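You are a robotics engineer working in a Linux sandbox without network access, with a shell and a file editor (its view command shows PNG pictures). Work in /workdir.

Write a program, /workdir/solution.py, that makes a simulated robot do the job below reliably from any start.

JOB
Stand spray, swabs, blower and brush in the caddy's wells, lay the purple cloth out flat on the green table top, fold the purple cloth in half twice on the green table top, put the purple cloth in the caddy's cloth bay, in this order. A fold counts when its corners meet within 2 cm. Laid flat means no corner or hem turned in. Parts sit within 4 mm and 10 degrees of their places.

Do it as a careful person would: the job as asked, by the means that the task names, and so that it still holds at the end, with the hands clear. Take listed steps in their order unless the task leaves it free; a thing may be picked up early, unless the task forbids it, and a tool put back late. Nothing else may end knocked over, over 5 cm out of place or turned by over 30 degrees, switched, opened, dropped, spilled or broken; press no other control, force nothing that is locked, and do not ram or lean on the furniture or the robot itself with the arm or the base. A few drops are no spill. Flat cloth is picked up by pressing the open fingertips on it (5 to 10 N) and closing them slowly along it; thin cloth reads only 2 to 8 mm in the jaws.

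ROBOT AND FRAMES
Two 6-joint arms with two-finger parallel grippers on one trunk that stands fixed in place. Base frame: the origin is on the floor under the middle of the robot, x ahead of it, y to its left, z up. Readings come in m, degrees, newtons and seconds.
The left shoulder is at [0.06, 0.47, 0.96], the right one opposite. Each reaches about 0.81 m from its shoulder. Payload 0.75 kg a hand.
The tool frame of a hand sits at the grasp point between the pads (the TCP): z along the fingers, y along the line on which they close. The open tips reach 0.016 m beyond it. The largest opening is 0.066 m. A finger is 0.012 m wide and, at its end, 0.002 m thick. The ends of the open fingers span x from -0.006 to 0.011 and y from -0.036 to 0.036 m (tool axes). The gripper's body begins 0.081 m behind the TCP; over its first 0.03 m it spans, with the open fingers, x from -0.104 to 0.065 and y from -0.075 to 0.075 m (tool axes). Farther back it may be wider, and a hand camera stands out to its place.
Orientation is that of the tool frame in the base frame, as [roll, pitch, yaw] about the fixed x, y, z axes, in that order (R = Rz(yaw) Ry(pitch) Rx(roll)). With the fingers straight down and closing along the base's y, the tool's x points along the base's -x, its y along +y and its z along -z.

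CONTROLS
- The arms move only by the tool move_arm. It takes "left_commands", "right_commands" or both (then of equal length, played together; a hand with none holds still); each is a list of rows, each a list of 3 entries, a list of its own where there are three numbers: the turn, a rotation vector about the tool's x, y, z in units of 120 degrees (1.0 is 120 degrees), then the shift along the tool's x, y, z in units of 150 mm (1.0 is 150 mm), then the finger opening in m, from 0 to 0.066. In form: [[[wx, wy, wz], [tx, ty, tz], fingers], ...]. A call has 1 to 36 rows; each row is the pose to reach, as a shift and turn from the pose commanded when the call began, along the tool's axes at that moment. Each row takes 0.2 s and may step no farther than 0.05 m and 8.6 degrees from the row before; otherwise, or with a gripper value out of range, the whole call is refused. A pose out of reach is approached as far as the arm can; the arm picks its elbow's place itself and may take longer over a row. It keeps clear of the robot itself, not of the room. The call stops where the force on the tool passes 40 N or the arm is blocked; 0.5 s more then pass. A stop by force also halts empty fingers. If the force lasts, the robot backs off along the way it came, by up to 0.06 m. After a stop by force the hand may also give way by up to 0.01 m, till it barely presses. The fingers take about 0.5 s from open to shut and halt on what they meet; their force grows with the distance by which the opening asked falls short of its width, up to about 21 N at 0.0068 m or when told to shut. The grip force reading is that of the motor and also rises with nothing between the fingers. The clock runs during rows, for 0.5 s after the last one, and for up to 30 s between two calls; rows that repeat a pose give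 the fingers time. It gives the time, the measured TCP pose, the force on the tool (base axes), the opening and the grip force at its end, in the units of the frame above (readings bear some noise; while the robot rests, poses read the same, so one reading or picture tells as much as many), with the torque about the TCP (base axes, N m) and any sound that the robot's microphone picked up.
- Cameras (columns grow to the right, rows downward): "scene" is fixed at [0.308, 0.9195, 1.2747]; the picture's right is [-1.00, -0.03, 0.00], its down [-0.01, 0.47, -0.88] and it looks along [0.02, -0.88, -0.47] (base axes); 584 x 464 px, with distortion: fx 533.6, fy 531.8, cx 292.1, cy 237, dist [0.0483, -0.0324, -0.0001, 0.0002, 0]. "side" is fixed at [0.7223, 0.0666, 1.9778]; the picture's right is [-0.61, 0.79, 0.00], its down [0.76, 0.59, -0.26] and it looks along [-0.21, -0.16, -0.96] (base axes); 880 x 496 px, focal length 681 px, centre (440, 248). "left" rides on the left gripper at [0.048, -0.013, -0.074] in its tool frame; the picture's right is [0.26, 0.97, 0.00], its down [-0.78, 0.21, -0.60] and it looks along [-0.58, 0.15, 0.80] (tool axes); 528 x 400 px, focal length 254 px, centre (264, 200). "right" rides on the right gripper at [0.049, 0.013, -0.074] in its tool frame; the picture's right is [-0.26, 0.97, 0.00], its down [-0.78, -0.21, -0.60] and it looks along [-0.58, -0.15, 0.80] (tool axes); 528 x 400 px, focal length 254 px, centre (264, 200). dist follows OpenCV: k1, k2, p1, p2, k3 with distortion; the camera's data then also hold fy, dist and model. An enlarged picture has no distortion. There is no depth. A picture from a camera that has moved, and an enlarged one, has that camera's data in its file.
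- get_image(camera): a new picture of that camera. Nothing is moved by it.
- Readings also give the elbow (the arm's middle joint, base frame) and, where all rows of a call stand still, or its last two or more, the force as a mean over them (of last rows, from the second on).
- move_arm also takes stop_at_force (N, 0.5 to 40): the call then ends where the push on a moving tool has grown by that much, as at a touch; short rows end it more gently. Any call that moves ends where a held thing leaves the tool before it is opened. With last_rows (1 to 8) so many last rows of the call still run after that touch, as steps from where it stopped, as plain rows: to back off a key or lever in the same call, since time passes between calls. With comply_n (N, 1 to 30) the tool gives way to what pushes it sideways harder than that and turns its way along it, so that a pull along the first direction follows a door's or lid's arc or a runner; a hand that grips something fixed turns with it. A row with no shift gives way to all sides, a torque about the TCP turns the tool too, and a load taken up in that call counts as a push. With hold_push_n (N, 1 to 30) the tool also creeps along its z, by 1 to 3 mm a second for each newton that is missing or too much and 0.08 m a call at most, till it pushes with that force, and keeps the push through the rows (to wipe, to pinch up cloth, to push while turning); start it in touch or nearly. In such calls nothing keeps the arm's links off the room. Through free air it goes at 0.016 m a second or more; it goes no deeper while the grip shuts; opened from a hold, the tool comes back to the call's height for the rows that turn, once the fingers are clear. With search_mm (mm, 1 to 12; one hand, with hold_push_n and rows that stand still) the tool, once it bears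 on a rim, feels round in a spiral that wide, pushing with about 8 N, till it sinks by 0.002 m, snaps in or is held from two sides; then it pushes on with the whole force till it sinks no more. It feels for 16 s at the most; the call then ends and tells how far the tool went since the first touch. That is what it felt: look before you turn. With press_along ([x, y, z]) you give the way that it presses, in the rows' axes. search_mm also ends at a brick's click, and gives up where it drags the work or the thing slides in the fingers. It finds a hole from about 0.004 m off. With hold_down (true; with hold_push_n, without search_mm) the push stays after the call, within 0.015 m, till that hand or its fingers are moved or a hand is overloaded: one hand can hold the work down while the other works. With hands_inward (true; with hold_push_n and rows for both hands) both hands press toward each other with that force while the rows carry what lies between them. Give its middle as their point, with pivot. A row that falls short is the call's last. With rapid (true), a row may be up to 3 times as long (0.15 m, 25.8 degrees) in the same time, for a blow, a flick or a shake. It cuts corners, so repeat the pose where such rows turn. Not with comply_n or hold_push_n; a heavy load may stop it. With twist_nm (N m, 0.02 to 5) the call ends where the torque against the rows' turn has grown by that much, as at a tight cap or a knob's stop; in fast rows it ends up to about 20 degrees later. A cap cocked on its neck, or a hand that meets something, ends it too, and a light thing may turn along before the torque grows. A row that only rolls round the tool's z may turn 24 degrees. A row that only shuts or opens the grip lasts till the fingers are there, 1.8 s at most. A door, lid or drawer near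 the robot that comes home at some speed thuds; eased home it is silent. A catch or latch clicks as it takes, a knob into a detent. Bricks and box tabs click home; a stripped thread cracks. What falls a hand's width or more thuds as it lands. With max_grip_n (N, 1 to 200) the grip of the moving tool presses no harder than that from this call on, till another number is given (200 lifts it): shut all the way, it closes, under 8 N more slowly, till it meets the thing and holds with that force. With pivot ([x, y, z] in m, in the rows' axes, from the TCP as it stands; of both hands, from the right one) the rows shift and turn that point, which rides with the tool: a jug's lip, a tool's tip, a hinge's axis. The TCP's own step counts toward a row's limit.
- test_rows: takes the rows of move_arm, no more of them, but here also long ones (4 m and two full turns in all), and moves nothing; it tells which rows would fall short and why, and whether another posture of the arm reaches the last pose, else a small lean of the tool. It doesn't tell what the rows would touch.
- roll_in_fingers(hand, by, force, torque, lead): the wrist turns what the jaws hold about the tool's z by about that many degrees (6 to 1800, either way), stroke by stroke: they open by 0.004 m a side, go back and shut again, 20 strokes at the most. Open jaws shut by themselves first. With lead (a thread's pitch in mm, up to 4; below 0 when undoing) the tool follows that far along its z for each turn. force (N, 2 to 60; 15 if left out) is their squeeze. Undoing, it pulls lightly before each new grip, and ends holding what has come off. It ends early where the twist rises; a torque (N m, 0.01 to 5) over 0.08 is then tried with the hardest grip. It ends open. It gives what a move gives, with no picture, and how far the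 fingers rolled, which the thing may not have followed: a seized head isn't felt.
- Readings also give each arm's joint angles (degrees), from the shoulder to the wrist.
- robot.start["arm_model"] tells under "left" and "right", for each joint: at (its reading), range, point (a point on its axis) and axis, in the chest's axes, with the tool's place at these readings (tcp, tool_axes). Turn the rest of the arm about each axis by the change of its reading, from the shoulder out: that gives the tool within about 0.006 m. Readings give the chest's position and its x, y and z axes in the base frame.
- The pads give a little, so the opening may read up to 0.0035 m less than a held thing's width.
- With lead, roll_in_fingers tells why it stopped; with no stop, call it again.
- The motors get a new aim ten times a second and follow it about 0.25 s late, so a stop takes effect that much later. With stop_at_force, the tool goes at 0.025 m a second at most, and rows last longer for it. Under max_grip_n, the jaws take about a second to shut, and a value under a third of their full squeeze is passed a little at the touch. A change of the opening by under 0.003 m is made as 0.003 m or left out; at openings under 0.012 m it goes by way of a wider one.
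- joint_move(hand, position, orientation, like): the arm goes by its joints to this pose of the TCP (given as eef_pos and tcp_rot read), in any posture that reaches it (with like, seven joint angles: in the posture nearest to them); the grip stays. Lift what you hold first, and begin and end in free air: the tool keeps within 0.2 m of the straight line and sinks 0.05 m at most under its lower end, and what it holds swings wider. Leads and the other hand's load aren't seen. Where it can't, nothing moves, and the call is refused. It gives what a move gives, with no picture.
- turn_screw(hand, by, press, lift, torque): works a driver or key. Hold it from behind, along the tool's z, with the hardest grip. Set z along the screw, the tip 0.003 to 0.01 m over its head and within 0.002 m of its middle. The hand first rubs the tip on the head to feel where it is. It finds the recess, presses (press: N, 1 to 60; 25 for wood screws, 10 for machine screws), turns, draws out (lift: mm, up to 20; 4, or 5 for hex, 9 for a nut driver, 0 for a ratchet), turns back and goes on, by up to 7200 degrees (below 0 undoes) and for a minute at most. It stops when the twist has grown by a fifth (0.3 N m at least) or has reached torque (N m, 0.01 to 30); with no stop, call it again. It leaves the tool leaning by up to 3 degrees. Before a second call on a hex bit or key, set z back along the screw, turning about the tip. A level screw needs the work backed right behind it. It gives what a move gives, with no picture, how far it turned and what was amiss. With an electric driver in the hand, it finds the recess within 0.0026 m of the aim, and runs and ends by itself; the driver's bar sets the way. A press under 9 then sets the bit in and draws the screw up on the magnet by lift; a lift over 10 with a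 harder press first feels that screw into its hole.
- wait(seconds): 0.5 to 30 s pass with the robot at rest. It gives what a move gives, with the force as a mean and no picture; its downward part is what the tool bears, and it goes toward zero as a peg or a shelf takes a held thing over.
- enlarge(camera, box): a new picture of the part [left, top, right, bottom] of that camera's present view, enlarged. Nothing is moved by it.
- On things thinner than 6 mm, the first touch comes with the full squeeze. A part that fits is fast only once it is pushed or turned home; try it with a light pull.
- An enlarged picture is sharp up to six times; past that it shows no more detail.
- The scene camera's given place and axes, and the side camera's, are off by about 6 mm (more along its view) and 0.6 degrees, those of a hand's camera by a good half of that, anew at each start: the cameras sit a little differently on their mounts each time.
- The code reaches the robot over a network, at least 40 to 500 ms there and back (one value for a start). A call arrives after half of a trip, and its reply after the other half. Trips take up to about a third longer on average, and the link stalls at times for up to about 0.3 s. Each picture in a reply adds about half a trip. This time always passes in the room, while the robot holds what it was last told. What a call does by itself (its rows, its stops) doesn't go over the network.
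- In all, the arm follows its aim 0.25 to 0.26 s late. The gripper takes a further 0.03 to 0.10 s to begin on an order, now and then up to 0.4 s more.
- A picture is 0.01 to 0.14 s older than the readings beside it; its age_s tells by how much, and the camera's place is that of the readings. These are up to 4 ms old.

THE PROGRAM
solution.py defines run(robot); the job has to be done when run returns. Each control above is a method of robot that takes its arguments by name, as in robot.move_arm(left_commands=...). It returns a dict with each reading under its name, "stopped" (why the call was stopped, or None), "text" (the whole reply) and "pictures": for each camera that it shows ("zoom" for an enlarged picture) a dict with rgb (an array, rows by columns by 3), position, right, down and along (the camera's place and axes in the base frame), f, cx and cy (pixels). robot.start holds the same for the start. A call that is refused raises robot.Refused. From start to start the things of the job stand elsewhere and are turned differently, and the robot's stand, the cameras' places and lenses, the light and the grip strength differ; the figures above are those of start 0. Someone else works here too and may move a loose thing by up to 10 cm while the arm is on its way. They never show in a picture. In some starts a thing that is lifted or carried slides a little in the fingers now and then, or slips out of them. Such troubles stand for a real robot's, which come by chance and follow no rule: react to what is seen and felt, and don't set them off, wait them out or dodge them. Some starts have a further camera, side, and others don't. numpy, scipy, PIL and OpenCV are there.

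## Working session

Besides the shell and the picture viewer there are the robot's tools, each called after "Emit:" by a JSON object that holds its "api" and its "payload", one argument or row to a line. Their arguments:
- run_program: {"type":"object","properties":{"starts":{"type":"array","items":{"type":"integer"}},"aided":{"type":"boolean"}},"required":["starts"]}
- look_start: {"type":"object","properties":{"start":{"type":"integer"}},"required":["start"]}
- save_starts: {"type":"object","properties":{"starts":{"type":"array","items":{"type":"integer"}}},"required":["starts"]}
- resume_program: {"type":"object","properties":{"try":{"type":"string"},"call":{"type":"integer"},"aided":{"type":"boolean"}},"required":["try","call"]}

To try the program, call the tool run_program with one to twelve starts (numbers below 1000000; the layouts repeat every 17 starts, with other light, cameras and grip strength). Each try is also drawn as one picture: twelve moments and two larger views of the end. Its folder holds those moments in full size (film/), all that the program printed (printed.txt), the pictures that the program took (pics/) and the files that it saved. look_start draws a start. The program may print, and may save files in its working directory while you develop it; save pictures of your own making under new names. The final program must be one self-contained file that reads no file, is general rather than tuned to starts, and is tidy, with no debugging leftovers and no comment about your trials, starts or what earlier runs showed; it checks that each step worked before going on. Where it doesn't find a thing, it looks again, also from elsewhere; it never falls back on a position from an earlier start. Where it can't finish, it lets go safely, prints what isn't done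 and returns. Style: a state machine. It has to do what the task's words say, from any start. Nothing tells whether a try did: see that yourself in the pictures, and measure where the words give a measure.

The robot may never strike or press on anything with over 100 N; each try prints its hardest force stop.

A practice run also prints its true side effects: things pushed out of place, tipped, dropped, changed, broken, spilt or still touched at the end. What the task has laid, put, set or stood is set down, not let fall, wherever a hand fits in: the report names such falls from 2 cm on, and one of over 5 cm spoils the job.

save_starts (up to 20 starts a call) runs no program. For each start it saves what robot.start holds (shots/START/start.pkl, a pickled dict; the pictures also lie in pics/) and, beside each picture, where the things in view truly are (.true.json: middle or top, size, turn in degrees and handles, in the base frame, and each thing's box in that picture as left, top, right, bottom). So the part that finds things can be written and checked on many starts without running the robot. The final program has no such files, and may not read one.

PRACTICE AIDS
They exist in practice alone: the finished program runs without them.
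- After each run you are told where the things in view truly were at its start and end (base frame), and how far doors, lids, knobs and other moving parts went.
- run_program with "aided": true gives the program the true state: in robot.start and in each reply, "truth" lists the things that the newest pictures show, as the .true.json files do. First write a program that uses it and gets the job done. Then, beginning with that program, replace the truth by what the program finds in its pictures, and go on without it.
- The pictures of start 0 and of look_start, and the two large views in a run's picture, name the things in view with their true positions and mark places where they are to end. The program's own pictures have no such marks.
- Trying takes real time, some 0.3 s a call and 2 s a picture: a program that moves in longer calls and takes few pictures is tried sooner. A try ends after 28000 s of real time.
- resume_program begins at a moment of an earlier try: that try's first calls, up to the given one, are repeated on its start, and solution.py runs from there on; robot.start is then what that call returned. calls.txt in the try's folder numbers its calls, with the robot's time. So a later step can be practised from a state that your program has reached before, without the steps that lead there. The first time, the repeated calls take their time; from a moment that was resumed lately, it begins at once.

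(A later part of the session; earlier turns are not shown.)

```bash
cd /workdir && cat src/f_cloth.py
```

```text
# ------------------------------------------------------------------ handling the cloth

class ClothHands:
    """What the hands can do with cloth: look at it, pinch, drag, smooth and carry it."""

    GAP = 0.04      # the opening with which cloth is pinched
    PUSH = 8        # how hard the fingertips press on it
    LEANS = (0, 10, -10, 20, -20, 30, -30, 37, 43)
    WAYS = np.array([unit(at(direction(a), z)) for a in range(0, 360, 15) for z in (-0.7, 0.0, 0.7)])

    def __init__(self, site):
        self.site, self.rig, self.arms = site, site.rig, site.arms
        self.seen = None        # the cloth's footprint at the last scan
        self.middle = None      # where it should be now

    # ---- looking

    def overhead(self, hand, target, aside, height):
        """A pose from which the hand's camera looks down on the target between the open fingers."""
        arm = self.arms[hand]
        line = arm.mount.R @ unit([0, 0.2, 1])
        for h, ahead in itertools.product(np.arange(height, 0.2, -0.04), (0, 0.04, 0.08)):
            eye = at(target + aside * h + (ahead, 0), TABLE_Z + h)
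            for yaw in (150, 120, 90, -90, -120, -150, 0):
                R = hand_axes(arm.bearing(eye) + yaw)
                R = swing(R @ line, at(target, TABLE_Z) - eye) @ R
                pose = Pose(eye - R @ arm.mount.p, R)
                if self.site.allows(hand, pose):
                    return pose
        return None

    def locate(self, hand):
        """A rough footprint from one picture: from over the cloth's last place, else from anywhere."""
        table = self.site.table
        centre = (table.low + table.high) / 2
        places = [centre + (0, dy) for dy in (-0.14, -0.32, 0.05, 0.25)]
        for place in places if self.middle is None else [self.middle] + places:
            for _ in range(3):
                pose = self.overhead(hand, place, np.array([-0.35, 0.0]), 0.5)
                if pose is None:
                    break
                self.site.travel(hand, pose, opening=OPEN)
                rough = Footprint([self.site.look(hand)], place, 0.42, cell=0.003)
                if not rough.found:
                    break
                if norm(rough.middle - place) < 0.07:
                    return rough
                place = rough.middle
        raise Trouble("the cloth is not to be seen")

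    def look_down(self, hand, target, aside, rim):
        """An enlarged picture of a rim of points from over a target, as a list that is empty if there is none."""
        pose = self.overhead(hand, target, aside, np.clip(2.2 * np.linalg.norm(rim - target, axis=1).max(), 0.36, 0.5))
        if pose is None:
            return []
        self.site.travel(hand, pose)
        return [self.site.look(hand, np.c_[rim, np.full(len(rim), CLOTH_Z)])]

    def scan(self, flat=False, hand="right", z=CLOTH_Z):
        """The cloth's footprint, from three sides; and from more if a part of it stayed hidden."""
        self.site.use(hand)
        cloth = self.locate(hand)
        rim = cloth.rim(0.025)
        views = [self.site.look(hand, np.c_[rim, np.full(len(rim), CLOTH_Z)])]
        for side in (300, 60):
            views += self.look_down(hand, cloth.middle, 0.27 * direction(side) - (0.06, 0), rim)
        for more in (0.03, 0.05, None):
            area = cloth.middle, np.linalg.norm(rim - cloth.middle, axis=1).max() + 0.02
            cloth = Footprint(views, *area, z=z)
            if not cloth.found:
                raise Trouble("the cloth is not to be seen")
            if len(cloth.unseen) < 6 or more is None:
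                break
            rim = cloth.rim(more)
            views += self.look_down(hand, (cloth.middle + 2 * cloth.unseen[len(cloth.unseen) // 2]) / 3, np.array([-0.2, 0]), rim)
        if flat or cloth.area > 0.6 * CLOTH_SIDE ** 2:
            cloth = Footprint(cloth.registered_views(), *area, z=z)
        DEV.scanned(self.site, cloth, views)  # DEV
        self.seen, self.middle = cloth, cloth.middle
        return cloth

    def make_sure(self, hand):
        """Checks that as much of the cloth's outline as the hand's camera shows is still where it was."""
        view = self.site.look(hand)
        rims = [np.c_[rim, np.full(len(rim), self.seen.z)] for rim in map(self.seen.rim, (-0.012, 0.014))]
        shown = np.min([view.sample(~view.hidden, rim[None]) for rim in rims], 0) > 0.99
        inner, outer = (view.sample(purpleness(view), rim[None]) > 0.5 for rim in rims)
        bare = view.sample(is_green(view.rgb), rims[0][None]) > 0.5
        wrong = (shown & (bare & ~inner | outer)).sum()
        DEV.show("      sure", hand, wrong, shown.sum())  # DEV
        if wrong > 4 + 0.3 * shown.sum():
            raise Trouble("the cloth has been moved")

    # ---- poses

    def clear(self, pose, opening):
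        """Whether the hand keeps off the caddy and the things, and its body off the table."""
        skin = hand_skin(opening)
        points, body = pose.point(skin), skin[:, 2] < -0.05
        solids = [self.site.caddy, *self.site.things.values()]
        return (points[body, 2].min() > TABLE_Z + 0.012 and all(solid.gap(points[body]) > 0.008 for solid in solids)
                and all(solid.gap(points) > 0.003 for solid in solids))

    def apart(self, *poses):
        """Whether the two hands, in these poses, keep off each other and off each other's forearm."""
        skins = [pose.point(hand_skin(self.GAP)) for pose in poses]
        if ((skins[1] @ self.WAYS.T).min(0) - (skins[0] @ self.WAYS.T).max(0)).max() < 0.012:
            return False
        for arm, pose, skin in zip(self.arms.values(), poses, skins[::-1]):
            q = arm.solve(pose)
            joints = arm.chain(arm.q if q is None else q)[1]
            if np.linalg.norm(np.linspace(joints[2], joints[4], 12)[:, None] - skin, axis=2).min() < 0.06:
                return False
        return True

    def can_press(self, hand, places, axes, gap=GAP):
        """Whether both fingertips can be pressed on the table at all of these places."""
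        poses = [tip_pose(at(place, TABLE_Z + 0.005), axes) for place in places]
        return all(self.site.table.inset(pose.tip + np.outer((-gap, gap), axes[:, 1]) / 2).min() > 0.008
                   and self.clear(pose, gap)
                   and self.site.allows(hand, pose.shifted(-0.013 * UP), pose.shifted(0.04 * UP), opening=gap, margin=1.5)
                   for pose in poses)

    def levels(self, hand, places, yaw, gap=GAP):
        """The axes of this yaw with which the hand can press on the places, the steepest first."""
        return (R for R in (hand_axes(yaw, lean) for lean in self.LEANS) if self.can_press(hand, places, R, gap))

    def level(self, hand, places, *yaws, gap=GAP):
        """The first of the `levels` for any of these yaws, or None."""
        return next((R for yaw in yaws for R in self.levels(hand, places, yaw, gap)), None)

    def level_like(self, hand, places, axes, gap=GAP):
        """The axes nearest to the given ones with which the hand can press on the places, or None."""
        yaw = lean_and_yaw(axes)[1]
        options = [hand_axes(yaw + by, lean) for by in (-24, -12, 0, 12, 24) for lean in self.LEANS]
        options.sort(key=lambda R: norm(R[:, 2] - axes[:, 2]) ** 2 + 3 * norm(R[:, 1] - axes[:, 1]) ** 2)
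        return next((R for R in options if self.can_press(hand, places, R, gap)), None)

    def aloft(self, hand, tip, axes):
        """The pose with the shut fingers at a point, leaning from these axes and raised no more than is needed."""
        arm = self.arms[hand]
        way = at(direction(arm.bearing(tip) - 90), 0)
        leaning = [turn(np.radians(lean) * way) @ axes for lean in sorted(range(-32, 81, 4), key=abs)]
        leaning = [R for R in leaning if R[2, 2] < -0.15]
        poses = (tip_pose(tip + by * UP, R) for by in np.arange(0, 0.06, 0.006) for R in leaning)
        pose = next((pose for pose in poses if arm.spans(pose) and self.clear(pose, 0.0)
                     and self.site.allows(hand, pose, opening=0.0, margin=1.5)), None)
        return pose or arm.drawn_in(tip_pose(tip + max(TABLE_Z + 0.12 - tip[2], 0) * UP, leaning[-1]))

    def both_aloft(self, tips, axes):
        way = at(direction(heading(tips[1] - tips[0]) - 90), 0)
        for tilt in np.radians(np.arange(0, 41, 5)):
            poses = [self.aloft(hand, tip, turn(side * tilt * way) @ R)
                     for hand, tip, R, side in zip(HANDS, tips, axes, (1, -1))]
            if self.apart(*poses):
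                break
        return poses

    def pinches(self, hand, corner, yaw, leeway=90):
        """Ways to pinch a corner with about this yaw or its opposite, the best first: (cost, pose on the table)."""
        options = []
        for d in range(-180, 180, 15):
            x, y = direction(yaw + d), direction(yaw + d + 90)
            place = corner.tip + sum(hem * (0.005 + (self.GAP / 2 + 0.002) * abs(y @ hem) + 0.006 * abs(x @ hem))
                                     for hem in corner.hems)
            wrist = wrap(yaw + d - self.arms[hand].bearing(place))
            if abs(wrap(d, 180)) <= leeway:
                options.append(((wrap(d, 180) / 25) ** 2 + (wrist / 120) ** 2, yaw + d, place))
        for cost, way, place in sorted(options, key=lambda option: option[0]):
            for R in self.levels(hand, [place], way):
                yield cost + (1 - R[2, 2] ** 2) * 2, tip_pose(at(place, TABLE_Z), R)

    # ---- one hand

    def giving(self, hand):
        """The way in which the arm gives when the table pushes its fingers up. Pressed against it, they do not slide."""
        reach = self.arms[hand].pose.tip - self.arms[hand].shoulder
        return unit(UP + at(unit(reach[:2]), 0) * min(1.25 * -reach[2] / norm(reach[:2]), 0.6))

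    def bear(self, hand, rows, push):
        along = -self.giving(hand) @ self.arms[hand].aim.R
        return self.rig.send({hand: rows}, hold_push_n=push, press_along=along.tolist())

    def pressing(self, hand, rows, push):
        """Plays rows of (level shift, opening) while the fingertips press on the table."""
        start = self.arms[hand].aim
        for _ in range(4):
            start = Pose(at(start.p, self.arms[hand].aim.p[2]), start.R)
            stopped = self.bear(hand, [(start.shifted(at(shift, 0)), opening) for shift, opening in rows], push)
            if not stopped:
                return
            # Cloth that shifts under the fingertips can end the call as a lost load would.
            row = re.search(r"row (\d+).*left the tool", stopped)
            if row is None:
                break
            rows = rows[min(int(row[1]), len(rows)) - 1:]
        raise Trouble(f"the {hand} hand was stopped on the cloth ({stopped})")

    def approach(self, hand, pose, opening):
        """Brings the hand over a pose on the table."""
        if norm(self.rig.aimed(hand).tip - pose.tip - 0.05 * UP) > 0.003 or self.arms[hand].opening != opening:
            self.site.travel(hand, pose.shifted(0.05 * UP), opening=opening, height=TABLE_Z + 0.1)

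    def touch(self, hand, pose, opening, push, within=0.004):
        """Comes down on a pose on the table, anew if it would miss it along the jaws, and presses."""
        arm = self.arms[hand]
        self.approach(hand, pose, opening)
        low = pose.shifted((0.003 + 0.008 * norm(pose.R[:2, 2])) * UP + 0.004 * self.giving(hand))
        arm.aim = arm.read
        self.site.move(hand, low, step=0.02)
        for _ in range(3):
            miss = low.tip - arm.pose.tip
            DEV.show("      miss", hand, (miss * 1e3).round(1), "%.3f" % (arm.pose.R[2, 1] - pose.R[2, 1])) if within < .003 else 0  # DEV
            if abs(miss @ pose.R[:, 1]) < within and norm(miss) < 0.005:
                break
            aimed = self.rig.aimed(hand)
            again = tip_pose(aimed.tip + miss, low.R @ arm.pose.R.T @ aimed.R)
            self.site.move(hand, arm.drawn_in(again.shifted(0.035 * UP)), again, step=0.02)
        self.pressing(hand, [((0, 0), opening)] * 6, push)

    def even_out(self, hand, slope, push):
        """Rocks the pressing hand until the line of its fingertips has this slope, so that both bear alike."""
        arm = self.arms[hand]
        for _ in range(4):
            jaw = arm.pose.R[:, 1]
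            if abs(jaw[2] - slope) < 0.004:
                break
            rocked = tip_pose(arm.aim.tip, turn((slope - jaw[2]) * unit(np.cross(jaw, UP))) @ arm.aim.R)
            self.bear(hand, [(rocked, arm.opening)] * 2, push)

    def rise(self, by, *hands):
        ways = {}
        for hand in hands:
            arm = self.arms[hand]
            relieved = self.rig.aimed(hand).shifted((0.02 if arm.pressed else 0.0) * self.giving(hand))
            ways[hand] = [arm.drawn_in(relieved), arm.drawn_in(relieved.shifted(by * UP))]
        self.rig.follow(ways, 0.025)
        for arm in map(self.arms.get, hands):
            arm.aim = arm.read

    def hover(self, *hands):
        """Raises pressing hands until their fingertips are just clear of the cloth."""
        starts = {hand: self.arms[hand].pose.tip for hand in hands}
        for by in [0.012] + [0.004] * 8:
            low = [hand for hand in hands if self.arms[hand].pose.tip[2] < starts[hand][2] + 0.0015]
            if not low:
                break
            self.rig.follow({hand: [self.rig.aimed(hand).shifted(by * self.giving(hand))] for hand in low})
            DEV.show("      hover", *[((self.arms[hand].pose.tip - starts[hand]) * 1e3).round(1) for hand in hands])  # DEV

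    def holds(self, hand):
        return self.arms[hand].opening == 0 and self.arms[hand].width > 0.0012

    def pinch(self, hand, pose, inward, gap=GAP, push=8):
        """Pinches up the cloth at a pose on the table; if that fails, a little farther in."""
        for deeper in (0.0, 0.004, 0.012):
            self.touch(hand, pose.shifted(at(deeper * inward, 0)), gap, push)
            self.pressing(hand, [((0, 0), opening) for opening in np.linspace(gap, 0, round(gap / 0.013) + 1)[1:]], push)
            self.rise(0.02, hand)
            DEV.show("   pinch", hand, pose.tip[:2].round(3), "yaw %.0f lean %.0f" % (lean_and_yaw(pose.R)[1], np.degrees(norm(lean_and_yaw(pose.R)[0]))), self.arms[hand].width)  # DEV
            if self.holds(hand):
                return
        raise Trouble(f"the {hand} hand got no hold of the cloth")

    def unpinch(self, hand):
        """Lets go while pressing, which spreads the pleat again. A jaw on the robot's side stays in place."""
        jaw = self.arms[hand].pose.R[:2, 1]
        away = jaw * np.clip(2 * jaw[0], -1, 1)
        self.pressing(hand, [((0, 0), 0.0)] * 6, 6)
        self.pressing(hand, [(away * w / 2, w) for w in (0.014, 0.024, 0.034, 0.044, 0.044)], 6)

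    def release(self, *hands):
        """Opens shut fingers just a little, so that they push no cloth aside, and raises them."""
        shut = [hand for hand in hands if self.arms[hand].opening < 0.02]
        if shut:
            self.rig.set_fingers(dict.fromkeys(shut, 0.02), rows=2)
        self.rise(0.08, *hands)

    def pressable(self, places, yaws, gap):
        """A hand that can press on these places, and its axes; the right one if it can."""
        for hand in HANDS[::-1]:
            ordered = sorted(yaws, key=lambda yaw: abs(wrap(yaw - self.arms[hand].bearing(places[0]))))
            R = self.level(hand, places, *ordered, gap=gap)
            if R is not None:
                return hand, R
        return None

    def slide(self, hand, by):
        """Slides the cloth on which the hand presses, and lifts the hand."""
        arm = self.arms[hand]
        goal = arm.pose.tip[:2] + by
        for _ in range(2):
            rest = goal - arm.pose.tip[:2]
            count = min(int(norm(rest) / 0.012) + 1, 36)
            if norm(rest) > 0.004:
                self.pressing(hand, [(rest * (i + 1) / count, arm.opening) for i in range(count)], 3)
        self.rise(0.04, hand)

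    def drag(self, start, by):
        """Presses on a spot of the cloth and slides it over the table, as far as one hand gets."""
        for share in (1, 0.7, 0.4):
            found = self.pressable([start, start + share * by], range(0, 360, 30), self.GAP)
            if found:
                self.site.use(found[0])
                self.touch(found[0], tip_pose(at(start, TABLE_Z), found[1]), self.GAP, 3)
                self.slide(found[0], share * by)
                self.middle = self.middle + share * by
                return
        raise Trouble("no hand gets to that part of the cloth")

    def smooth(self, place, outward):
        """One fingertip pins the cloth at a place while the other sweeps outward just over it. Returns whether it could."""
        for way in heading(outward) + np.array([0, 20, -20, 40, -40]):
            out = direction(way)
            found = self.pressable([place + OPEN / 2 * out], (way + 90, way - 90), OPEN)
            if found and self.can_press(found[0], [place], found[1], 0.0):
                hand, R = found[0], turn(np.radians(3) * np.cross(at(out, 0), UP)) @ found[1]
                self.site.use(hand)
                self.touch(hand, tip_pose(at(place, TABLE_Z), R), 0.0, 4)
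                self.pressing(hand, [(out * w / 2, w) for w in np.r_[np.linspace(0, OPEN, 9)[1:], OPEN]], 4)
                self.rise(0.04, hand)
                return True
        return False

    # ---- both hands

    def together(self, pairs, step=0.03, **options):
        """Takes both hands, with the cloth, through pairs of poses."""
        stopped = self.rig.follow({hand: [pair[i] for pair in pairs] for i, hand in enumerate(HANDS)}, step, **options)
        if stopped or not all(map(self.holds, HANDS)):
            raise Trouble(f"the cloth was not carried to the end ({stopped or 'it slipped out'})")

    def make_way(self):
        """Takes the right hand to where it waits for the left one to take hold."""
        tip = at((self.site.table.low[0] + 0.13, self.site.caddy.pose.p[1] - 0.55), TABLE_Z + 0.25)
        self.site.travel("right", self.aloft("right", tip, hand_axes(0)))

    def part(self):
        """Takes the hands a little way from each other, and up."""
        away = at(unit((self.arms["left"].pose.tip - self.arms["right"].pose.tip)[:2]), 0)
        self.rig.follow({hand: [self.arms[hand].drawn_in(self.rig.aimed(hand).shifted(by * away + 0.02 * UP))]
                         for hand, by in zip(HANDS, (0.02, -0.07))}, 0.02)

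    def gather(self, width):
        """Narrows both pressing hands to a width, and presses anew whenever that is cut short."""
        for _ in range(4):
            rows = round((max(arm.opening for arm in self.arms.values()) - width) / 0.007)
            if rows < 1 or not self.rig.set_fingers(dict.fromkeys(HANDS, width), rows=rows):
                return
            DEV.show("        cut short at", [a.width for a in self.arms.values()], [a.force for a in self.arms.values()])  # DEV
            for hand, arm in self.arms.items():
                self.pressing(hand, [((0, 0), max(arm.width, width))] * 6, self.PUSH)

    def pinch_ridge(self, poses, gap, within=0.002):
        """Both hands pinch at once, which raises a straight ridge between them. They shut just clear of the table."""
        self.make_way()
        self.approach("left", poses[0], gap)
        self.make_sure("left")
        for hand, pose in zip(HANDS, poses):
            self.touch(hand, pose, gap, self.PUSH, within)
            self.even_out(hand, pose.R[2, 1], self.PUSH)
        DEV.show("   ridge", *[(((a.pose.tip - p.tip) * 1e3).round(1), "yaw %.0f lean %.0f slope %.3f" % (lean_and_yaw(p.R)[1], np.degrees(norm(lean_and_yaw(p.R)[0])), a.pose.R[2, 1]), a.force) for a, p in zip(self.arms.values(), poses)])  # DEV
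        self.gather(0.015)
        DEV.snap("ridge")  # DEV
        self.hover(*HANDS)
        DEV.show("        ", *[(((a.pose.tip - p.tip) * 1e3).round(1), a.width, a.force) for a, p in zip(self.arms.values(), poses)])  # DEV
        self.rig.set_fingers(dict.fromkeys(HANDS, 0.0), rows=2)
        DEV.show("        ", *[(((a.pose.tip - p.tip) * 1e3).round(1), a.width, a.force) for a, p in zip(self.arms.values(), poses)]); DEV.snap("ridge")  # DEV
        self.rise(0.02, *HANDS)
        if not all(map(self.holds, HANDS)):
            raise Trouble("a hand got no hold of the cloth")

    def span(self):
        return norm(self.arms["left"].pose.tip - self.arms["right"].pose.tip)

    def stretch(self):
        """Draws the right hand away from the left until the cloth between them is taut. Returns their distance."""
        arm = self.arms["right"]
        for _ in range(7):
            was, away = self.span(), unit(arm.pose.tip - self.arms["left"].pose.tip)
            self.rig.send({"right": [(arm.aim, 0.0)] * 14}, hold_push_n=2, press_along=(away @ arm.aim.R).tolist())
            if self.span() < was + 0.02:
                break
        DEV.show("   stretch %.3f %.3f" % (was, self.span()))  # DEV
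        for arm in self.arms.values():
            arm.aim = arm.read
        return self.span()
```

```bash
cd /workdir && cat src/g_spread.py
```

```text
# ------------------------------------------------------------------ laying the cloth out flat

class Spreader:
    """Opens the cloth: hangs it from two corners and draws it onto the table over the near edge."""

    def __init__(self, hands):
        self.hands, self.site, self.arms = hands, hands.site, hands.arms
        self.smoothed = []      # the corners that were smoothed since the cloth was laid: (place, what it lacked)
        self.tried = []         # the pairs of places at which the cloth could not be lifted
        self.shifts = 0         # how often it was slid since it was lifted

    @property
    def edge(self):
        return max(self.site.table.low[0], Site.STAND_X) + 0.007

    @property
    def brink(self):
        """The x at which the cloth hangs before it is drawn onto the table."""
        return max(self.edge - 0.06, Site.STAND_X + 0.022)

    @property
    def wall(self):
        """The y at which the caddy begins."""
        return self.site.caddy.pose.point(np.r_[Caddy.HALF, 0] * [[1, -1, 0], [-1, -1, 0]])[:, 1].min()

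    @property
    def lane(self):
        """The y along which the left hand draws the cloth, past the caddy."""
        return self.wall - 0.046

    def choose_pairs(self, cloth):
        """Pairs of corners for the left and the right hand, the likeliest ends of one hem first.

        Best, the cloth lies to the right of the way from one to the other: it is then laid with the same face up.
        Of a cloth that was laid before, the left hem is taken: what the hands spoilt then comes to hang free.
        """
        ways = (160, 55), (-160, -55), (55, -55), (90, -90), (125, -125)
        pairs = [(cloth.extreme(a, 0.03), cloth.extreme(b, 0.03)) for a, b in ways]
        if cloth.area < 0.3 * CLOTH_SIDE ** 2:
            left, right = cloth.extreme(80, 0.06), cloth.extreme(-110, 0.075)
            far = cloth.between(left, right)
            pairs = [(far, right), (left, far)][::1 if far.quality > 0.1 else -1] + [(left, right)] + pairs
        pairs = [(left, right) for left, right in pairs if norm(left.tip - right.tip) > 0.1]
        return sorted(pairs, key=lambda pair: sum(norm(pair[0].tip - a) + norm(pair[1].tip - b) < 0.04 for a, b in self.tried))

    def plan_pinches(self, left, right):
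        """For each hand a pose to take its corner in, and how it turns to bring the hem in line; or None."""
        line, choices = unit(right.tip - left.tip), []
        for hand, corner in zip(HANDS, (left, right)):
            hem = max((side * hem for hem in corner.hems for side in (-1, 1)), key=lambda hem: hem @ line)
            way = heading(hem if corner.quality > 0.3 else line)
            by = wrap(-90 - way)
            options = itertools.islice(self.hands.pinches(hand, corner, way, 45), 24)
            turns = ((cost, pose, self.turn_for(hand, pose, by)) for cost, pose in options)
            choices.append([option for option in turns if option[2] is not None])
        pairs = sorted(itertools.product(*choices), key=lambda pair: pair[0][0] + pair[1][0])
        return next(((a[1:], b[1:]) for a, b in pairs[:150] if self.hands.apart(a[1].shifted(0.04 * UP), b[1])), None)

    def turn_for(self, hand, pose, by):
        """The turn of about `by` that the wrist can make on the way to where the cloth is laid, or None."""
        arm, yaw = self.arms[hand], lean_and_yaw(pose.R)[1]
        yaw = arm.bearing(pose.tip) + wrap(yaw - arm.bearing(pose.tip))
        end = np.clip(yaw + by, *((-84, -40) if hand == "left" else (-110, 130)))
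        return end - yaw if abs(end - yaw - by) < 50 else None

    def shift_for(self, cloth, corners):
        """A slide that keeps the cloth on the free table and lets the hands take two of its corners, or None."""
        shifts = np.stack(np.meshgrid(*[np.arange(-0.4, 0.4, 0.02)] * 2), -1).reshape(-1, 2)
        points = cloth.outline[::10] + shifts[:, None]
        front = self.site.caddy.pose.p[0] - Caddy.HALF[0]
        shifts = shifts[(points[..., 0].min(1) > max(self.edge, Site.STAND_X + 0.03) + 0.006)
                        & ((points - (front, self.wall)).min(2).max(1) < -0.015)]

        def strain(by):
            reaches = [norm(corner.tip + by - arm.shoulder[:2]) for corner, arm in zip(corners, self.arms.values())]
            return 0.05 * norm(by) + 10 * norm(np.maximum(np.subtract(reaches, (0.58, 0.66)), 0)) ** 2

        def works(by):
            return self.plan_pinches(*[Corner(corner.tip + by, corner.inward, corner.quality) for corner in corners])

        first = next(filter(works, sorted(shifts, key=strain)[:16]), None)
        if first is None:
            return None
        by = np.mean([by for by in shifts if norm(by - first) < 0.045 and works(by)], axis=0)
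        return by if norm(by) > 0.012 else None

    def shift(self, cloth, by):
        """Slides the whole cloth, by a spot ahead of its middle."""
        DEV.show("   shift", by)  # DEV
        self.shifts += 1
        ahead = 0.55 * ((cloth.outline - cloth.middle) @ unit(by)).max()
        self.hands.drag(cloth.inside(cloth.middle + ahead * unit(by), 0.025), by)

    def hang(self, corners, plan):
        """Lifts the cloth by two corners and stretches it. Returns the hands' axes and their distance."""
        hands = self.hands
        hands.make_way()
        for hand, corner, (pose, _) in zip(HANDS, corners, plan):
            hands.pinch(hand, pose, corner.inward)
        a, b = (self.arms[hand].pose.tip[:2] for hand in HANDS)
        goal, by, way = np.array([self.edge + 0.1, self.lane]), wrap(-90 - heading(b - a)), []
        for share, height in ((0.05, 0.1), (0.3, 0.2), (0.65, 0.29), (1, 0.34)):
            tip = at(a + share * (goal - a), TABLE_Z + height)
            line = at(direction(heading(b - a) + share * by), 0) * min(norm(b - a), 0.26)
            axes = [spin(share * own) @ steeper(pose.R, 45 - 25 * share) for pose, own in plan]
            way.append(hands.both_aloft((tip, tip + line), axes))
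        hands.together(way)
        return axes, hands.stretch() - 0.004

    def lay(self, axes, span, overturned):
        """Draws the hanging cloth onto the table, away from the robot; the table's edge opens what is curled under."""
        hands, edge, brink = self.hands, self.edge, self.brink
        if brink < edge:
            way, far = [(brink, 0.34), (brink, 0.2), (brink, 0.06), (edge + 0.02, 0.04), (edge + 0.1, 0.03)], edge + 0.3
        else:
            way = [(brink + x, height) for x, height in ((0, 0.34), (0, 0.3), (0.05, 0.22), (0.13, 0.13), (0.22, 0.05))]
            far = brink + 0.29

        def places(x):
            return [np.array([x, self.lane - aside]) for aside in (0, span)]

        for x in np.arange(far, way[-1][0], -0.012):
            level = [hands.level_like(hand, [place, place + (0.02, 0)], R) for hand, place, R in zip(HANDS, places(x), axes)]
            if all(R is not None for R in level):
                end = [tip_pose(at(place, TABLE_Z + 0.012), R) for place, R in zip(places(x), level)]
                if hands.apart(*end):
                    break
        else:
            x, overturned = way[-1][0] + 0.04, True
            end = hands.both_aloft([at(place, TABLE_Z + 0.016) for place in places(x)], axes)
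        DEV.snap("hang", "scene")  # DEV
        hands.together([hands.both_aloft([at(place, TABLE_Z + height) for place in places(mark)], axes)
                        for mark, height in way] + [[pose.shifted(0.012 * UP) for pose in end], end])
        DEV.snap("laid"); DEV.show("   laid", overturned, "short %.3f" % (far - x), "t", DEV.time)  # DEV
        hands.middle = np.mean(places(x - 0.1), 0)
        for hand in () if overturned else HANDS[::-1]:
            hands.unpinch(hand)
        hands.release("right")
        self.draw_on(places(x - 0.02), np.array([far - x, 0]))

    def draw_on(self, places, rest):
        """Takes the left hand off the hem between two places; if it was too short, the right draws the cloth on."""
        hands, pose = self.hands, None
        for share in (0.5, 0.65, 0.8, 1) if norm(rest) > 0.01 else ():
            place = places[0] + share * (places[1] - places[0])
            poses = (tip_pose(at(place, TABLE_Z), R) for yaw in (0, 15, 30, 50)
                     for R in hands.levels("right", [place, place + rest], yaw))
            pose = next((pose for pose in poses if all(hands.apart(self.arms["left"].pose.shifted(a * UP), pose.shifted(b * UP))
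                                                       for a, b in ((0, 0), (0, 0.1), (0.06, 0)))), None)
            if pose:
                hands.touch("right", pose, hands.GAP, 3)
                break
        hands.release("left")
        if pose:
            hands.slide("right", rest)
            hands.middle = hands.middle + rest

    def open_out(self, cloth):
        """One step toward an open cloth: slides it within reach, or hangs and lays it."""
        over = self.edge + 0.004 - cloth.outline[:, 0].min()
        if over > 0 and self.shifts < 5:
            hangs = np.ptp(cloth.outline[cloth.outline[:, 0] < self.edge + 0.004, 1])
            self.shift(cloth, np.array([min(over + 0.03 + 0.3 * hangs, 0.12), 0]))
            return
        pairs = self.choose_pairs(cloth)
        for may_shift in self.shifts < 3, self.shifts < 6:
            for left, right in pairs:
                plan = self.plan_pinches(left, right)
                DEV.show("   pair", DEV.which(self.site, left), DEV.which(self.site, right), plan is not None)  # DEV
                if plan:
                    self.tried.append((left.tip, right.tip))
                    self.shifts = 0
                    overturned = (cloth.middle - left.tip) @ direction(heading(right.tip - left.tip) + 90) > 0
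                    self.lay(*self.hang((left, right), plan), overturned)
                    self.tried, self.smoothed = [], []
                    return
                by = self.shift_for(cloth, (left, right)) if may_shift else None
                if by is not None:
                    self.shift(cloth, by)
                    return
        self.shifts = 0
        self.shift(cloth, np.array([self.edge + 0.15, self.lane - 0.13]) - cloth.middle)

    def rough_corners(self, sheet):
        """The corners that are turned in or stand up, and that smoothing has not yet failed to help."""
        rough = []
        for k, tip in enumerate(sheet.corners if sheet.open else []):
            before = [lack for way, lack in self.smoothed if way @ unit(tip - sheet.middle) > 0.8]
            helped = not before or len(before) < 3 and sheet.lacks[k] < before[-1] - 0.004
            if helped and (sheet.lacks[k] > Sheet.ROUND or sheet.raised[k] > 0.005):
                rough.append(k)
        return rough

    def smooth(self, cloth, sheet):
        """Sweeps the rough corners outward, from behind where their tips lie if they are turned in."""
        done, corners = False, self.rough_corners(sheet)
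        for k in corners:
            out, first = unit(sheet.corners[k] - sheet.middle), max(2 * sheet.lacks[k] + 0.018, 0.045)
            if self.hands.smooth(sheet.corners[k] - first * out, out):
                DEV.show("   smoothed", k, "%.3f" % first)  # DEV
                if first > 0.062:
                    self.hands.smooth(sheet.corners[k] - 0.048 * out, out)
                self.smoothed.append((out, sheet.lacks[k]))
                done = True
        if not done and sheet.outline[:, 1].max() > self.wall - 0.09:
            self.shift(cloth, np.array([0, self.wall - 0.11 - sheet.outline[:, 1].max()]))
        elif not done:
            self.smoothed += [(unit(sheet.corners[k] - sheet.middle), 0.0) for k in corners]

    def put_down(self):
        """Lets go of the cloth, wherever the hands are; a hand that holds it aloft first lays it on the table."""
        hands = self.hands
        aloft = [hand for hand, arm in self.arms.items()
                 if hands.holds(hand) and (arm.pose.tip[2] > TABLE_Z + 0.06 or arm.pose.tip[0] < self.edge + 0.08)]
        for hand, arm in self.arms.items():
            arm.aim = arm.read
            if hand not in aloft[-1:] and (arm.opening < 0.02 or arm.pose.tip[2] < TABLE_Z + 0.1):
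                hands.release(hand)
        if hands.span() < 0.3:
            hands.part()
        for hand in aloft[-1:]:
            pose, y = self.arms[hand].pose, self.lane - (0.05 if hand == "left" else 0.15)
            self.site.use(hand)
            way = ((pose.tip, 0.34), ((self.edge + 0.06, y), 0.34), ((self.edge + 0.16, y), 0.12), ((self.edge + 0.22, y), 0.025))
            self.site.move(hand, *[hands.aloft(hand, at(place, TABLE_Z + height), steeper(pose.R, 10)) for place, height in way])
            hands.release(hand)
            hands.middle = np.array([self.edge + 0.15, y])
```

```bash
cd /workdir && cat src/h_fold.py src/z_job.py
```

```text
# ------------------------------------------------------------------ folding the cloth

class Folder:
    """Folds the cloth: lifts it by its middle line, so that the halves hang alike, and draws it onto the table."""

    BITE = 0.04         # how far within an edge the inner fingertip starts
    INSET = 0.016       # how far from its ends an edge is taken
    AROUND = 0.05       # the opening with which an edge is taken
    HIGH = 0.17         # how high the hands hold a hanging half
    DESCENT = ((0.18, 0.16), (0.15, 0.125), (0.1, 0.08), (0.04, 0.035), (0.0, 0.014))   # way left, and height

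    def __init__(self, spreader):
        self.spreader, self.hands, self.site, self.arms = spreader, spreader.hands, spreader.site, spreader.arms

    # ---- where to take hold

    def grips(self, places, gap, turning=0, tilt=0):
        """For each hand a pose on the table, with the jaws across the line between the places; or None."""
        line, choices = heading(places[1] - places[0]), []
        for hand, place in zip(HANDS, places):
            wrists = {yaw: wrap(yaw - self.arms[hand].bearing(place)) for yaw in (line, line + 180)}
            options = [((wrist / 300) ** 2 + (lean / 60) ** 2, turn(at(np.radians(tilt) * direction(line), 0)) @ hand_axes(yaw, lean))
                       for yaw, wrist in wrists.items() if max(abs(wrist), abs(wrist + turning)) < 145
                       for lean in self.hands.LEANS]
            choices.append([(cost, tip_pose(at(place, TABLE_Z), R)) for cost, R in options
                            if self.hands.can_press(hand, [place], R, gap)])
            if not choices[-1]:
                return None
        return self.best_pair(choices)

    def best_pair(self, choices):
        """Of each hand's choices of (cost, pose), the cheapest two that keep the hands apart; or None."""
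        pairs = sorted(itertools.product(*choices), key=lambda pair: pair[0][0] + pair[1][0])
        return next(((a, b) for (_, a), (_, b) in pairs
                     if self.hands.apart(a, b) and self.hands.apart(a, b.shifted(0.04 * UP))), None)

    @staticmethod
    def across(sheet, side, insets):
        """Two places on the line from the middle of a side to the middle of the opposite one."""
        a, b = sheet.on_side(side), sheet.on_side(side + 2)
        return np.array([a + insets[0] * unit(b - a), b + insets[1] * unit(a - b)])

    def first_grips(self, sheet, shift=0):
        for side in sheet.side_facing(direction(100)), sheet.side_facing(direction(190)):
            places = self.across(sheet, side, (0.016, 0.016)) + shift
            poses = self.grips(places, self.hands.GAP, wrap(-heading(places[1] - places[0])))
            if poses:
                return poses
        return None

    def around(self, hand, point, inward, layers):
        """Poses with one fingertip on the table beyond a point of an edge, and the other on the layers."""
        place = point + (self.BITE - self.AROUND / 2) * inward
        tilt = turn((0.001 + 0.00075 * layers) / self.AROUND * np.cross(at(inward, 0), UP))
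        for yaw, lean in itertools.product(heading(inward) + np.array([90, -90]), self.hands.LEANS):
            R, wrist = tilt @ hand_axes(yaw, lean), wrap(yaw - self.arms[hand].bearing(place))
            if abs(wrist) < 145 and self.hands.can_press(hand, [place], R, self.AROUND):
                # For the way to the bay the hands lean apart already, as they must there.
                leaning = R[:2, 2] @ direction(heading(inward) + 90) - (layers > 2) * (0.6 if hand == "right" else -0.3)
                yield (wrist / 300) ** 2 + 4 * leaning ** 2, tip_pose(at(place, TABLE_Z), R)

    def edge_grips(self, sheet, shift=0):
        """For each hand a pose around the near edge of the folded cloth, by its corners; or None."""
        side = sheet.side_facing(direction(180))
        a, b = self.across_edge(sheet, side) + shift
        layers = 2 if sheet.sides.max() > 0.75 * CLOTH_SIDE else 4
        return self.best_pair([list(self.around(hand, point, direction(heading(b - a) + 90), layers))
                               for hand, point in zip(HANDS, (a, b))])

    def across_edge(self, sheet, side):
        share = self.INSET / sheet.sides[side]
        return np.array([sheet.on_side(side, share), sheet.on_side(side, 1 - share)])

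    def slide_for(self, sheet, grips):
        """The slide that brings the grips within reach; it takes the cloth over the table's edge only if it must."""
        spreader = self.spreader
        for overhang, gap in itertools.product((-0.01, 0.01, 0.025, 0.045), (0.026, 0.016, 0.04)):
            x = max(spreader.edge - overhang, Site.STAND_X + 0.03) - sheet.outline[:, 0].min()
            beside = sheet.outline[:, 0] + x > self.site.caddy.pose.p[0] - Caddy.HALF[0] - 0.015
            by = np.array([x, spreader.wall - gap - sheet.outline[beside, 1].max()])
            if all(grips(sheet, by + slack) for slack in ((0, 0), (0.004, -0.004), (0, 0.003))):
                return by
        raise Trouble("the hands cannot both get to the cloth")

    def within_reach(self, sheet, grips):
        """The poses in which to take hold, after sliding the cloth nearer if need be."""
        for _ in range(3):
            poses = grips(sheet)
            if poses:
                return sheet, poses
            by = self.slide_for(sheet, grips)
            ahead = min(0.4 * ((sheet.outline - sheet.middle) @ unit(by)).max(), 0.06)
            self.hands.drag(sheet.middle + ahead * unit(by), by)
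            cloth = self.hands.scan(flat=True)
            was, sheet = sheet, sheet.moved_onto(cloth, by, self.spreader.edge)
            DEV.show("   nearer", by, "misfit %.4f" % sheet.misfit); DEV.sheet(self.site, Sheet(cloth))  # DEV
            if sheet.misfit > 0.008:
                break
            if cloth.outline[:, 0].min() > self.spreader.edge and abs(cloth.area / was.area - 1) < 0.03:
                sheet = Sheet(cloth)
        raise Trouble("the cloth could not be slid within reach")

    # ---- drawing it down

    def carry(self, marks, most=45):
        """Takes what both hands hold through marks of (the left hand's place, the heading of their line, height)."""
        a, b = (self.arms[hand].pose.tip[:2] for hand in HANDS)
        axes, span = [steeper(self.arms[hand].pose.R, most) for hand in HANDS], norm(b - a) + 0.004
        marks = [(a, heading(b - a), 0.08), (a, heading(b - a), marks[0][2])] + marks
        way = [self.hands.both_aloft([at(place + aside * direction(line), TABLE_Z + height) for aside in (0, span)],
                                     [spin(line - heading(b - a)) @ R for R in axes]) for place, line, height in marks]
        DEV.way(self, way)  # DEV
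        self.hands.together(way[:2])
        DEV.snap("up", "scene"); DEV.show("   widths", [a.width for a in self.arms.values()])  # DEV
        self.hands.together(way[2:3], rest=8)
        self.hands.together(way[3:], step=0.02)
        DEV.snap("down", "scene")  # DEV
        self.hands.release(*HANDS)

    # ---- the steps

    def fold_once(self, sheet):
        """Leaves a strip that runs away from the robot, its closed edge toward the caddy."""
        hands = self.hands
        hands.pinch_ridge(self.within_reach(sheet, self.first_grips)[1], hands.GAP, within=0.001)
        a, b = (self.arms[hand].pose.tip[:2] for hand in HANDS)
        goal = np.array([max(self.spreader.edge, Site.STAND_X + 0.07) + 0.04, self.spreader.lane])
        start, line = goal - (0, self.DESCENT[0][0]), heading(b - a)
        self.carry([(a + share * (start - a), line * (1 - share), self.HIGH) for share in (0.25, 0.5, 0.75, 1)]
                   + [(goal - (0, left), 0, height) for left, height in self.DESCENT], most=10)
        hands.middle = goal + (0.14, -0.06)

    def far_corner(self, guess, along):
        """The strip's open corner, as the right hand sees it from over the strip."""
        cloth = Footprint([self.site.look("right")], guess - 0.01 * along, 0.07)
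        DEV.foot("corner", cloth, self.site); DEV.save("view", cloth.views[0].rgb)  # DEV
        if not cloth.found:
            return guess
        (a, p), (b, q) = (Sheet.hem(cloth, heading(along) - aside) for aside in (0, 90))
        return np.linalg.solve([a, b], [p, q])

    def fold_again(self, sheet):
        """Lifts the strip's near end, draws the far end within reach and lays the one on the other."""
        hands = self.hands
        sheet, poses = self.within_reach(sheet, self.edge_grips)
        side = sheet.side_facing(direction(180))
        start, along = sheet.on_side(side + 1, 0), unit(sheet.on_side(side + 2) - sheet.on_side(side))
        half = sheet.sides[(side + 1) % 4] / 2
        hands.pinch_ridge(poses, self.AROUND)
        aside = [pose.tip[:2] - start - (self.BITE - self.AROUND / 2) * along for pose in poses]
        axes, radius = [arm.pose.R for arm in self.arms.values()], half - self.BITE

        def over(corner, ahead, height):
            return hands.both_aloft([at(corner + offset + ahead * along, TABLE_Z + height) for offset in aside], axes)

        way = [over(start, 0.015, 0.05), over(start, -0.01, 0.11), over(start, -0.03, radius), over(start, 0.02, radius)]
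        DEV.way(self, way)  # DEV
        hands.together(way)
        goal = self.far_corner(start + (half + 0.02) * along, along)
        DEV.snap("up", "scene"); DEV.show("   corner", goal, goal - start, [a.width for a in self.arms.values()])  # DEV
        arc = [over(goal, radius * share - half, radius * rise) for share, rise in ((0.4, 0.8), (0.7, 0.52), (0.9, 0.25))]
        end = over(goal, -self.BITE, 0.012)
        DEV.way(self, arc + [end])  # DEV
        hands.together(arc[:2])
        for arm in self.arms.values():
            arm.aim = arm.read
        hands.together([arc[2], end])
        DEV.snap("down", "scene"); DEV.show("   placed", *[((a.pose.tip - p.tip) * 1e3).round(1) for a, p in zip(self.arms.values(), end)])  # DEV
        self.site.rig.set_fingers(dict.fromkeys(HANDS, 0.02), rows=2)
        DEV.snap("open", "scene")  # DEV
        self.site.rig.follow({hand: poses for hand, *poses in zip(HANDS, over(goal, -0.01, 0.03), over(goal, -0.01, 0.09))}, 0.02)
        hands.middle = goal - half / 2 * along + np.mean(aside, 0)
        for offset in aside[::-1]:
            hands.smooth(goal + offset - 0.056 * along, along)
            DEV.snap("smoothed", "scene")  # DEV

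    def stow(self, sheet):
        """Takes the folded cloth by its closed edge, sets its open edge down in the bay and lays it back from there."""
        hands = self.hands
        hands.pinch_ridge(self.within_reach(sheet, self.edge_grips)[1], self.AROUND)
        caddy, aside = self.site.caddy, Caddy.BAY[1] + hands.span() / 2
        way = [(caddy.pose.point([x, aside, 0])[:2], np.degrees(caddy.place[2]) - 90, height)
               for x, height in ((0.055, 0.2), (0.057, 0.11), (0.03, 0.09), (-0.002, 0.065), (-0.025, 0.04), (-0.036, 0.022))]
        self.carry(way)
        hands.middle = caddy.pose.point([*Caddy.BAY, 0])[:2]

    def fetch(self, cloth):
        """Takes the cloth out of the bay again and puts it on the table."""
        place = cloth.inside(self.site.caddy.pose.point([*Caddy.BAY, 0])[:2], 0.025)
        poses = (tip_pose(at(place, TABLE_Z + Caddy.FLOOR_Z), hand_axes(yaw, lean))
                 for lean in self.hands.LEANS for yaw in (-45, -70, -20))
        pose = next((pose for pose in poses if self.site.allows("left", pose.shifted(-0.013 * UP), pose.shifted(0.04 * UP))
                     and self.hands.clear(pose.shifted(0.008 * UP), self.hands.GAP)), None)
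        if pose is None:
            raise GiveUp("the cloth cannot be taken out of the caddy")
        self.site.use("left")
        self.hands.pinch("left", pose, direction(180))
        self.hands.rise(0.1, "left")
        self.spreader.put_down()
# ------------------------------------------------------------------ the job

class Job:
    """The state machine. Each state is a method that returns the next state, or None at the end."""

    def __init__(self, robot):
        self.site = Site(Rig(robot))
        self.stocker = Stocker(self.site)
        self.hands = ClothHands(self.site)
        self.spreader = Spreader(self.hands)
        self.folder = Folder(self.spreader)
        self.name = self.near = None    # the thing that is being put away, and where it was last
        self.cloth = self.sheet = None  # the cloth as it was last seen
        self.folds = 0                  # how many folds were begun since it lay flat
        self.stowed = False
        self.visits = collections.Counter()

    def count(self, what, limit):
        """Gives up when the same thing has been tried too often."""
        self.visits[what] += 1
        if self.visits[what] > limit:
            raise GiveUp(f"too many tries to {what}")

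    def run(self, state):
        while state:
            DEV.state(self, state)  # DEV
            try:
                state = state()
            except GiveUp as reason:
                print("giving up:", reason)
                state = self.give_up
            except (Trouble, ArithmeticError, LookupError, ValueError) as trouble:
                print("trouble:", trouble)
                None if isinstance(trouble, Trouble) else DEV.show(_tb.format_exc())  # DEV
                state = self.recover

    def survey(self):
        self.site.survey()
        self.stocker.take_stock()
        return self.next_thing

    def next_thing(self):
        self.name = next((name for name in SHAPES if name not in self.stocker.seated), None)
        if self.name is None:
            return self.finish if self.stowed else self.inspect
        self.near = None
        return self.pick if self.name in self.site.things else self.seek

    def seek(self):
        self.count(f"find the {self.name}", 8)
        self.stocker.seek(self.name, self.near)
        return self.pick

    def pick(self):
        self.count(f"pick up the {self.name}", 9)
        thing = self.site.things[self.name]
        self.near = thing.along(0.04)
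        hand, grasp = self.stocker.plan_pick(thing)
        DEV.show("   grasp", hand, "yaw %.0f lean %.0f" % (lean_and_yaw(grasp.R)[1], np.degrees(norm(lean_and_yaw(grasp.R)[0]))))  # DEV
        return self.seat if self.stocker.pick(hand, self.name, grasp) else self.seek

    def seat(self):
        stocker = self.stocker
        for _ in range(2):
            goal = stocker.fit_to_seat(stocker.hand, stocker.held)
            if goal is None:
                break
            stocker.carry(goal)
            if stocker.seat():
                stocker.let_go()
                return self.check_seat
        return self.set_aside

    def check_seat(self):
        stocker, well = self.stocker, self.site.caddy.well(self.name)
        if stocker.is_seated(self.name, self.site.look("left")) or stocker.is_seated(self.name, stocker.glance(well)):
            stocker.seated.append(self.name)
            return self.next_thing
        self.near = well
        return self.seek

    def set_aside(self):
        """Puts the held thing down where it can be taken with a better grasp."""
        stocker = self.stocker
        near = self.site.arms[stocker.hand].pose.p
        goal = (stocker.fit_to_stand(stocker.hand, stocker.held, near)
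                or stocker.fit_to_lay(stocker.hand, stocker.held, near))
        if goal is None:
            raise GiveUp(f"there is no place to put the {self.name} down")
        self.near = goal.p
        stocker.set_down(goal)
        return self.seek

    def recover(self):
        """After a stop or a loss: goes on from what the hand now holds."""
        self.count("recover", 25)
        stocker = self.stocker
        if self.site.table is None:
            return self.survey
        if self.name is None:
            self.spreader.put_down()
            return self.check_wells if self.stowed else self.inspect
        if stocker.hand and self.site.arms[stocker.hand].width > 0.003:
            stocker.feel_and_see()
            stocker.lift(0.06)
            return self.seat
        if stocker.hand:
            self.near = self.site.arms[stocker.hand].pose.p
            stocker.hand = stocker.held = None
        for hand, arm in self.site.arms.items():
            if arm.pose.tip[2] < Site.SAFE_Z - 0.02:
                self.site.rig.go(hand, arm.drawn_in(stocker.backed_off(self.site.rig.aimed(hand), 0.12)), step=0.025)
        thing = self.site.things.get(self.name)
        if thing and norm((thing.foot - self.site.caddy.well(self.name))[:2]) < 0.01:
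            return self.check_seat
        return self.seek

    def inspect(self):
        """Looks at the cloth, and goes on from the shape that it has."""
        self.count("get the cloth into shape", 45)
        self.cloth = self.hands.scan(flat=self.folds > 0)
        self.sheet = Sheet(self.cloth)
        DEV.sheet(self.site, self.sheet)  # DEV
        if self.site.caddy.beyond_bay(self.cloth.middle[None])[0] < 0:
            return self.check_bay
        while self.folds and not self.sheet.folded(self.folds):
            self.folds -= 1
        if self.folds:
            return self.fold if self.folds == 1 else self.stow
        if self.spreader.rough_corners(self.sheet):
            return self.smooth
        return self.fold if self.sheet.flat else self.spread

    def spread(self):
        self.spreader.open_out(self.cloth)
        return self.inspect

    def smooth(self):
        self.spreader.smooth(self.cloth, self.sheet)
        return self.inspect

    def fold(self):
        self.folds += 1
        (self.folder.fold_once if self.folds == 1 else self.folder.fold_again)(self.sheet)
        return self.inspect

    def stow(self):
        self.folder.stow(self.sheet)
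        return self.check_bay

    def check_bay(self):
        self.count("put the cloth in the bay", 6)
        self.cloth = self.hands.scan(flat=True, hand="left", z=CLOTH_Z + Caddy.FLOOR_Z)
        self.stocker.follow_caddy(self.cloth.views[0])
        self.sheet = Sheet(self.cloth)
        beyond = self.site.caddy.beyond_bay(self.cloth.outline)
        DEV.sheet(self.site, self.sheet); DEV.show("   beyond bay %.4f" % beyond.max(), self.site.caddy.place)  # DEV
        if beyond.min() > 0:
            return self.inspect
        self.stowed = self.folds == 2 and beyond.max() < 0.004 and self.sheet.folded(2)
        return self.check_wells if self.stowed else self.fetch

    def fetch(self):
        self.folds = 0
        self.folder.fetch(self.cloth)
        return self.inspect

    def check_wells(self):
        """Makes sure that the work with the cloth has left the four things in their wells."""
        stocker, doubtful = self.stocker, list(self.stocker.seated)
        for aside in (0, 35, -35):
            view = doubtful and stocker.glance(self.site.caddy.pose.point([0, Caddy.WELL_Y, 0]), (aside, 0))
            doubtful = [name for name in doubtful if view and not stocker.is_seated(name, view)]
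        for name in doubtful:
            stocker.seated.remove(name)
            del self.site.things[name]
        return self.next_thing

    def finish(self):
        for hand in HANDS:
            self.site.park(hand)
        return None

    def give_up(self):
        """Lets go safely and tells what is not done."""
        for step in self.set_aside if self.stocker.hand else self.spreader.put_down, self.finish:
                step()
        undone = [f"the {name} is not in its well" for name in SHAPES if name not in self.stocker.seated]
        undone += ["the cloth is not folded twice"] * (self.folds < 2) + ["the cloth is not in its bay"] * (not self.stowed)
        print("not done:", "; ".join(undone) or "the last check")
        return None


def run(robot):
    job = Job(robot)
    job.run(job.survey)
```

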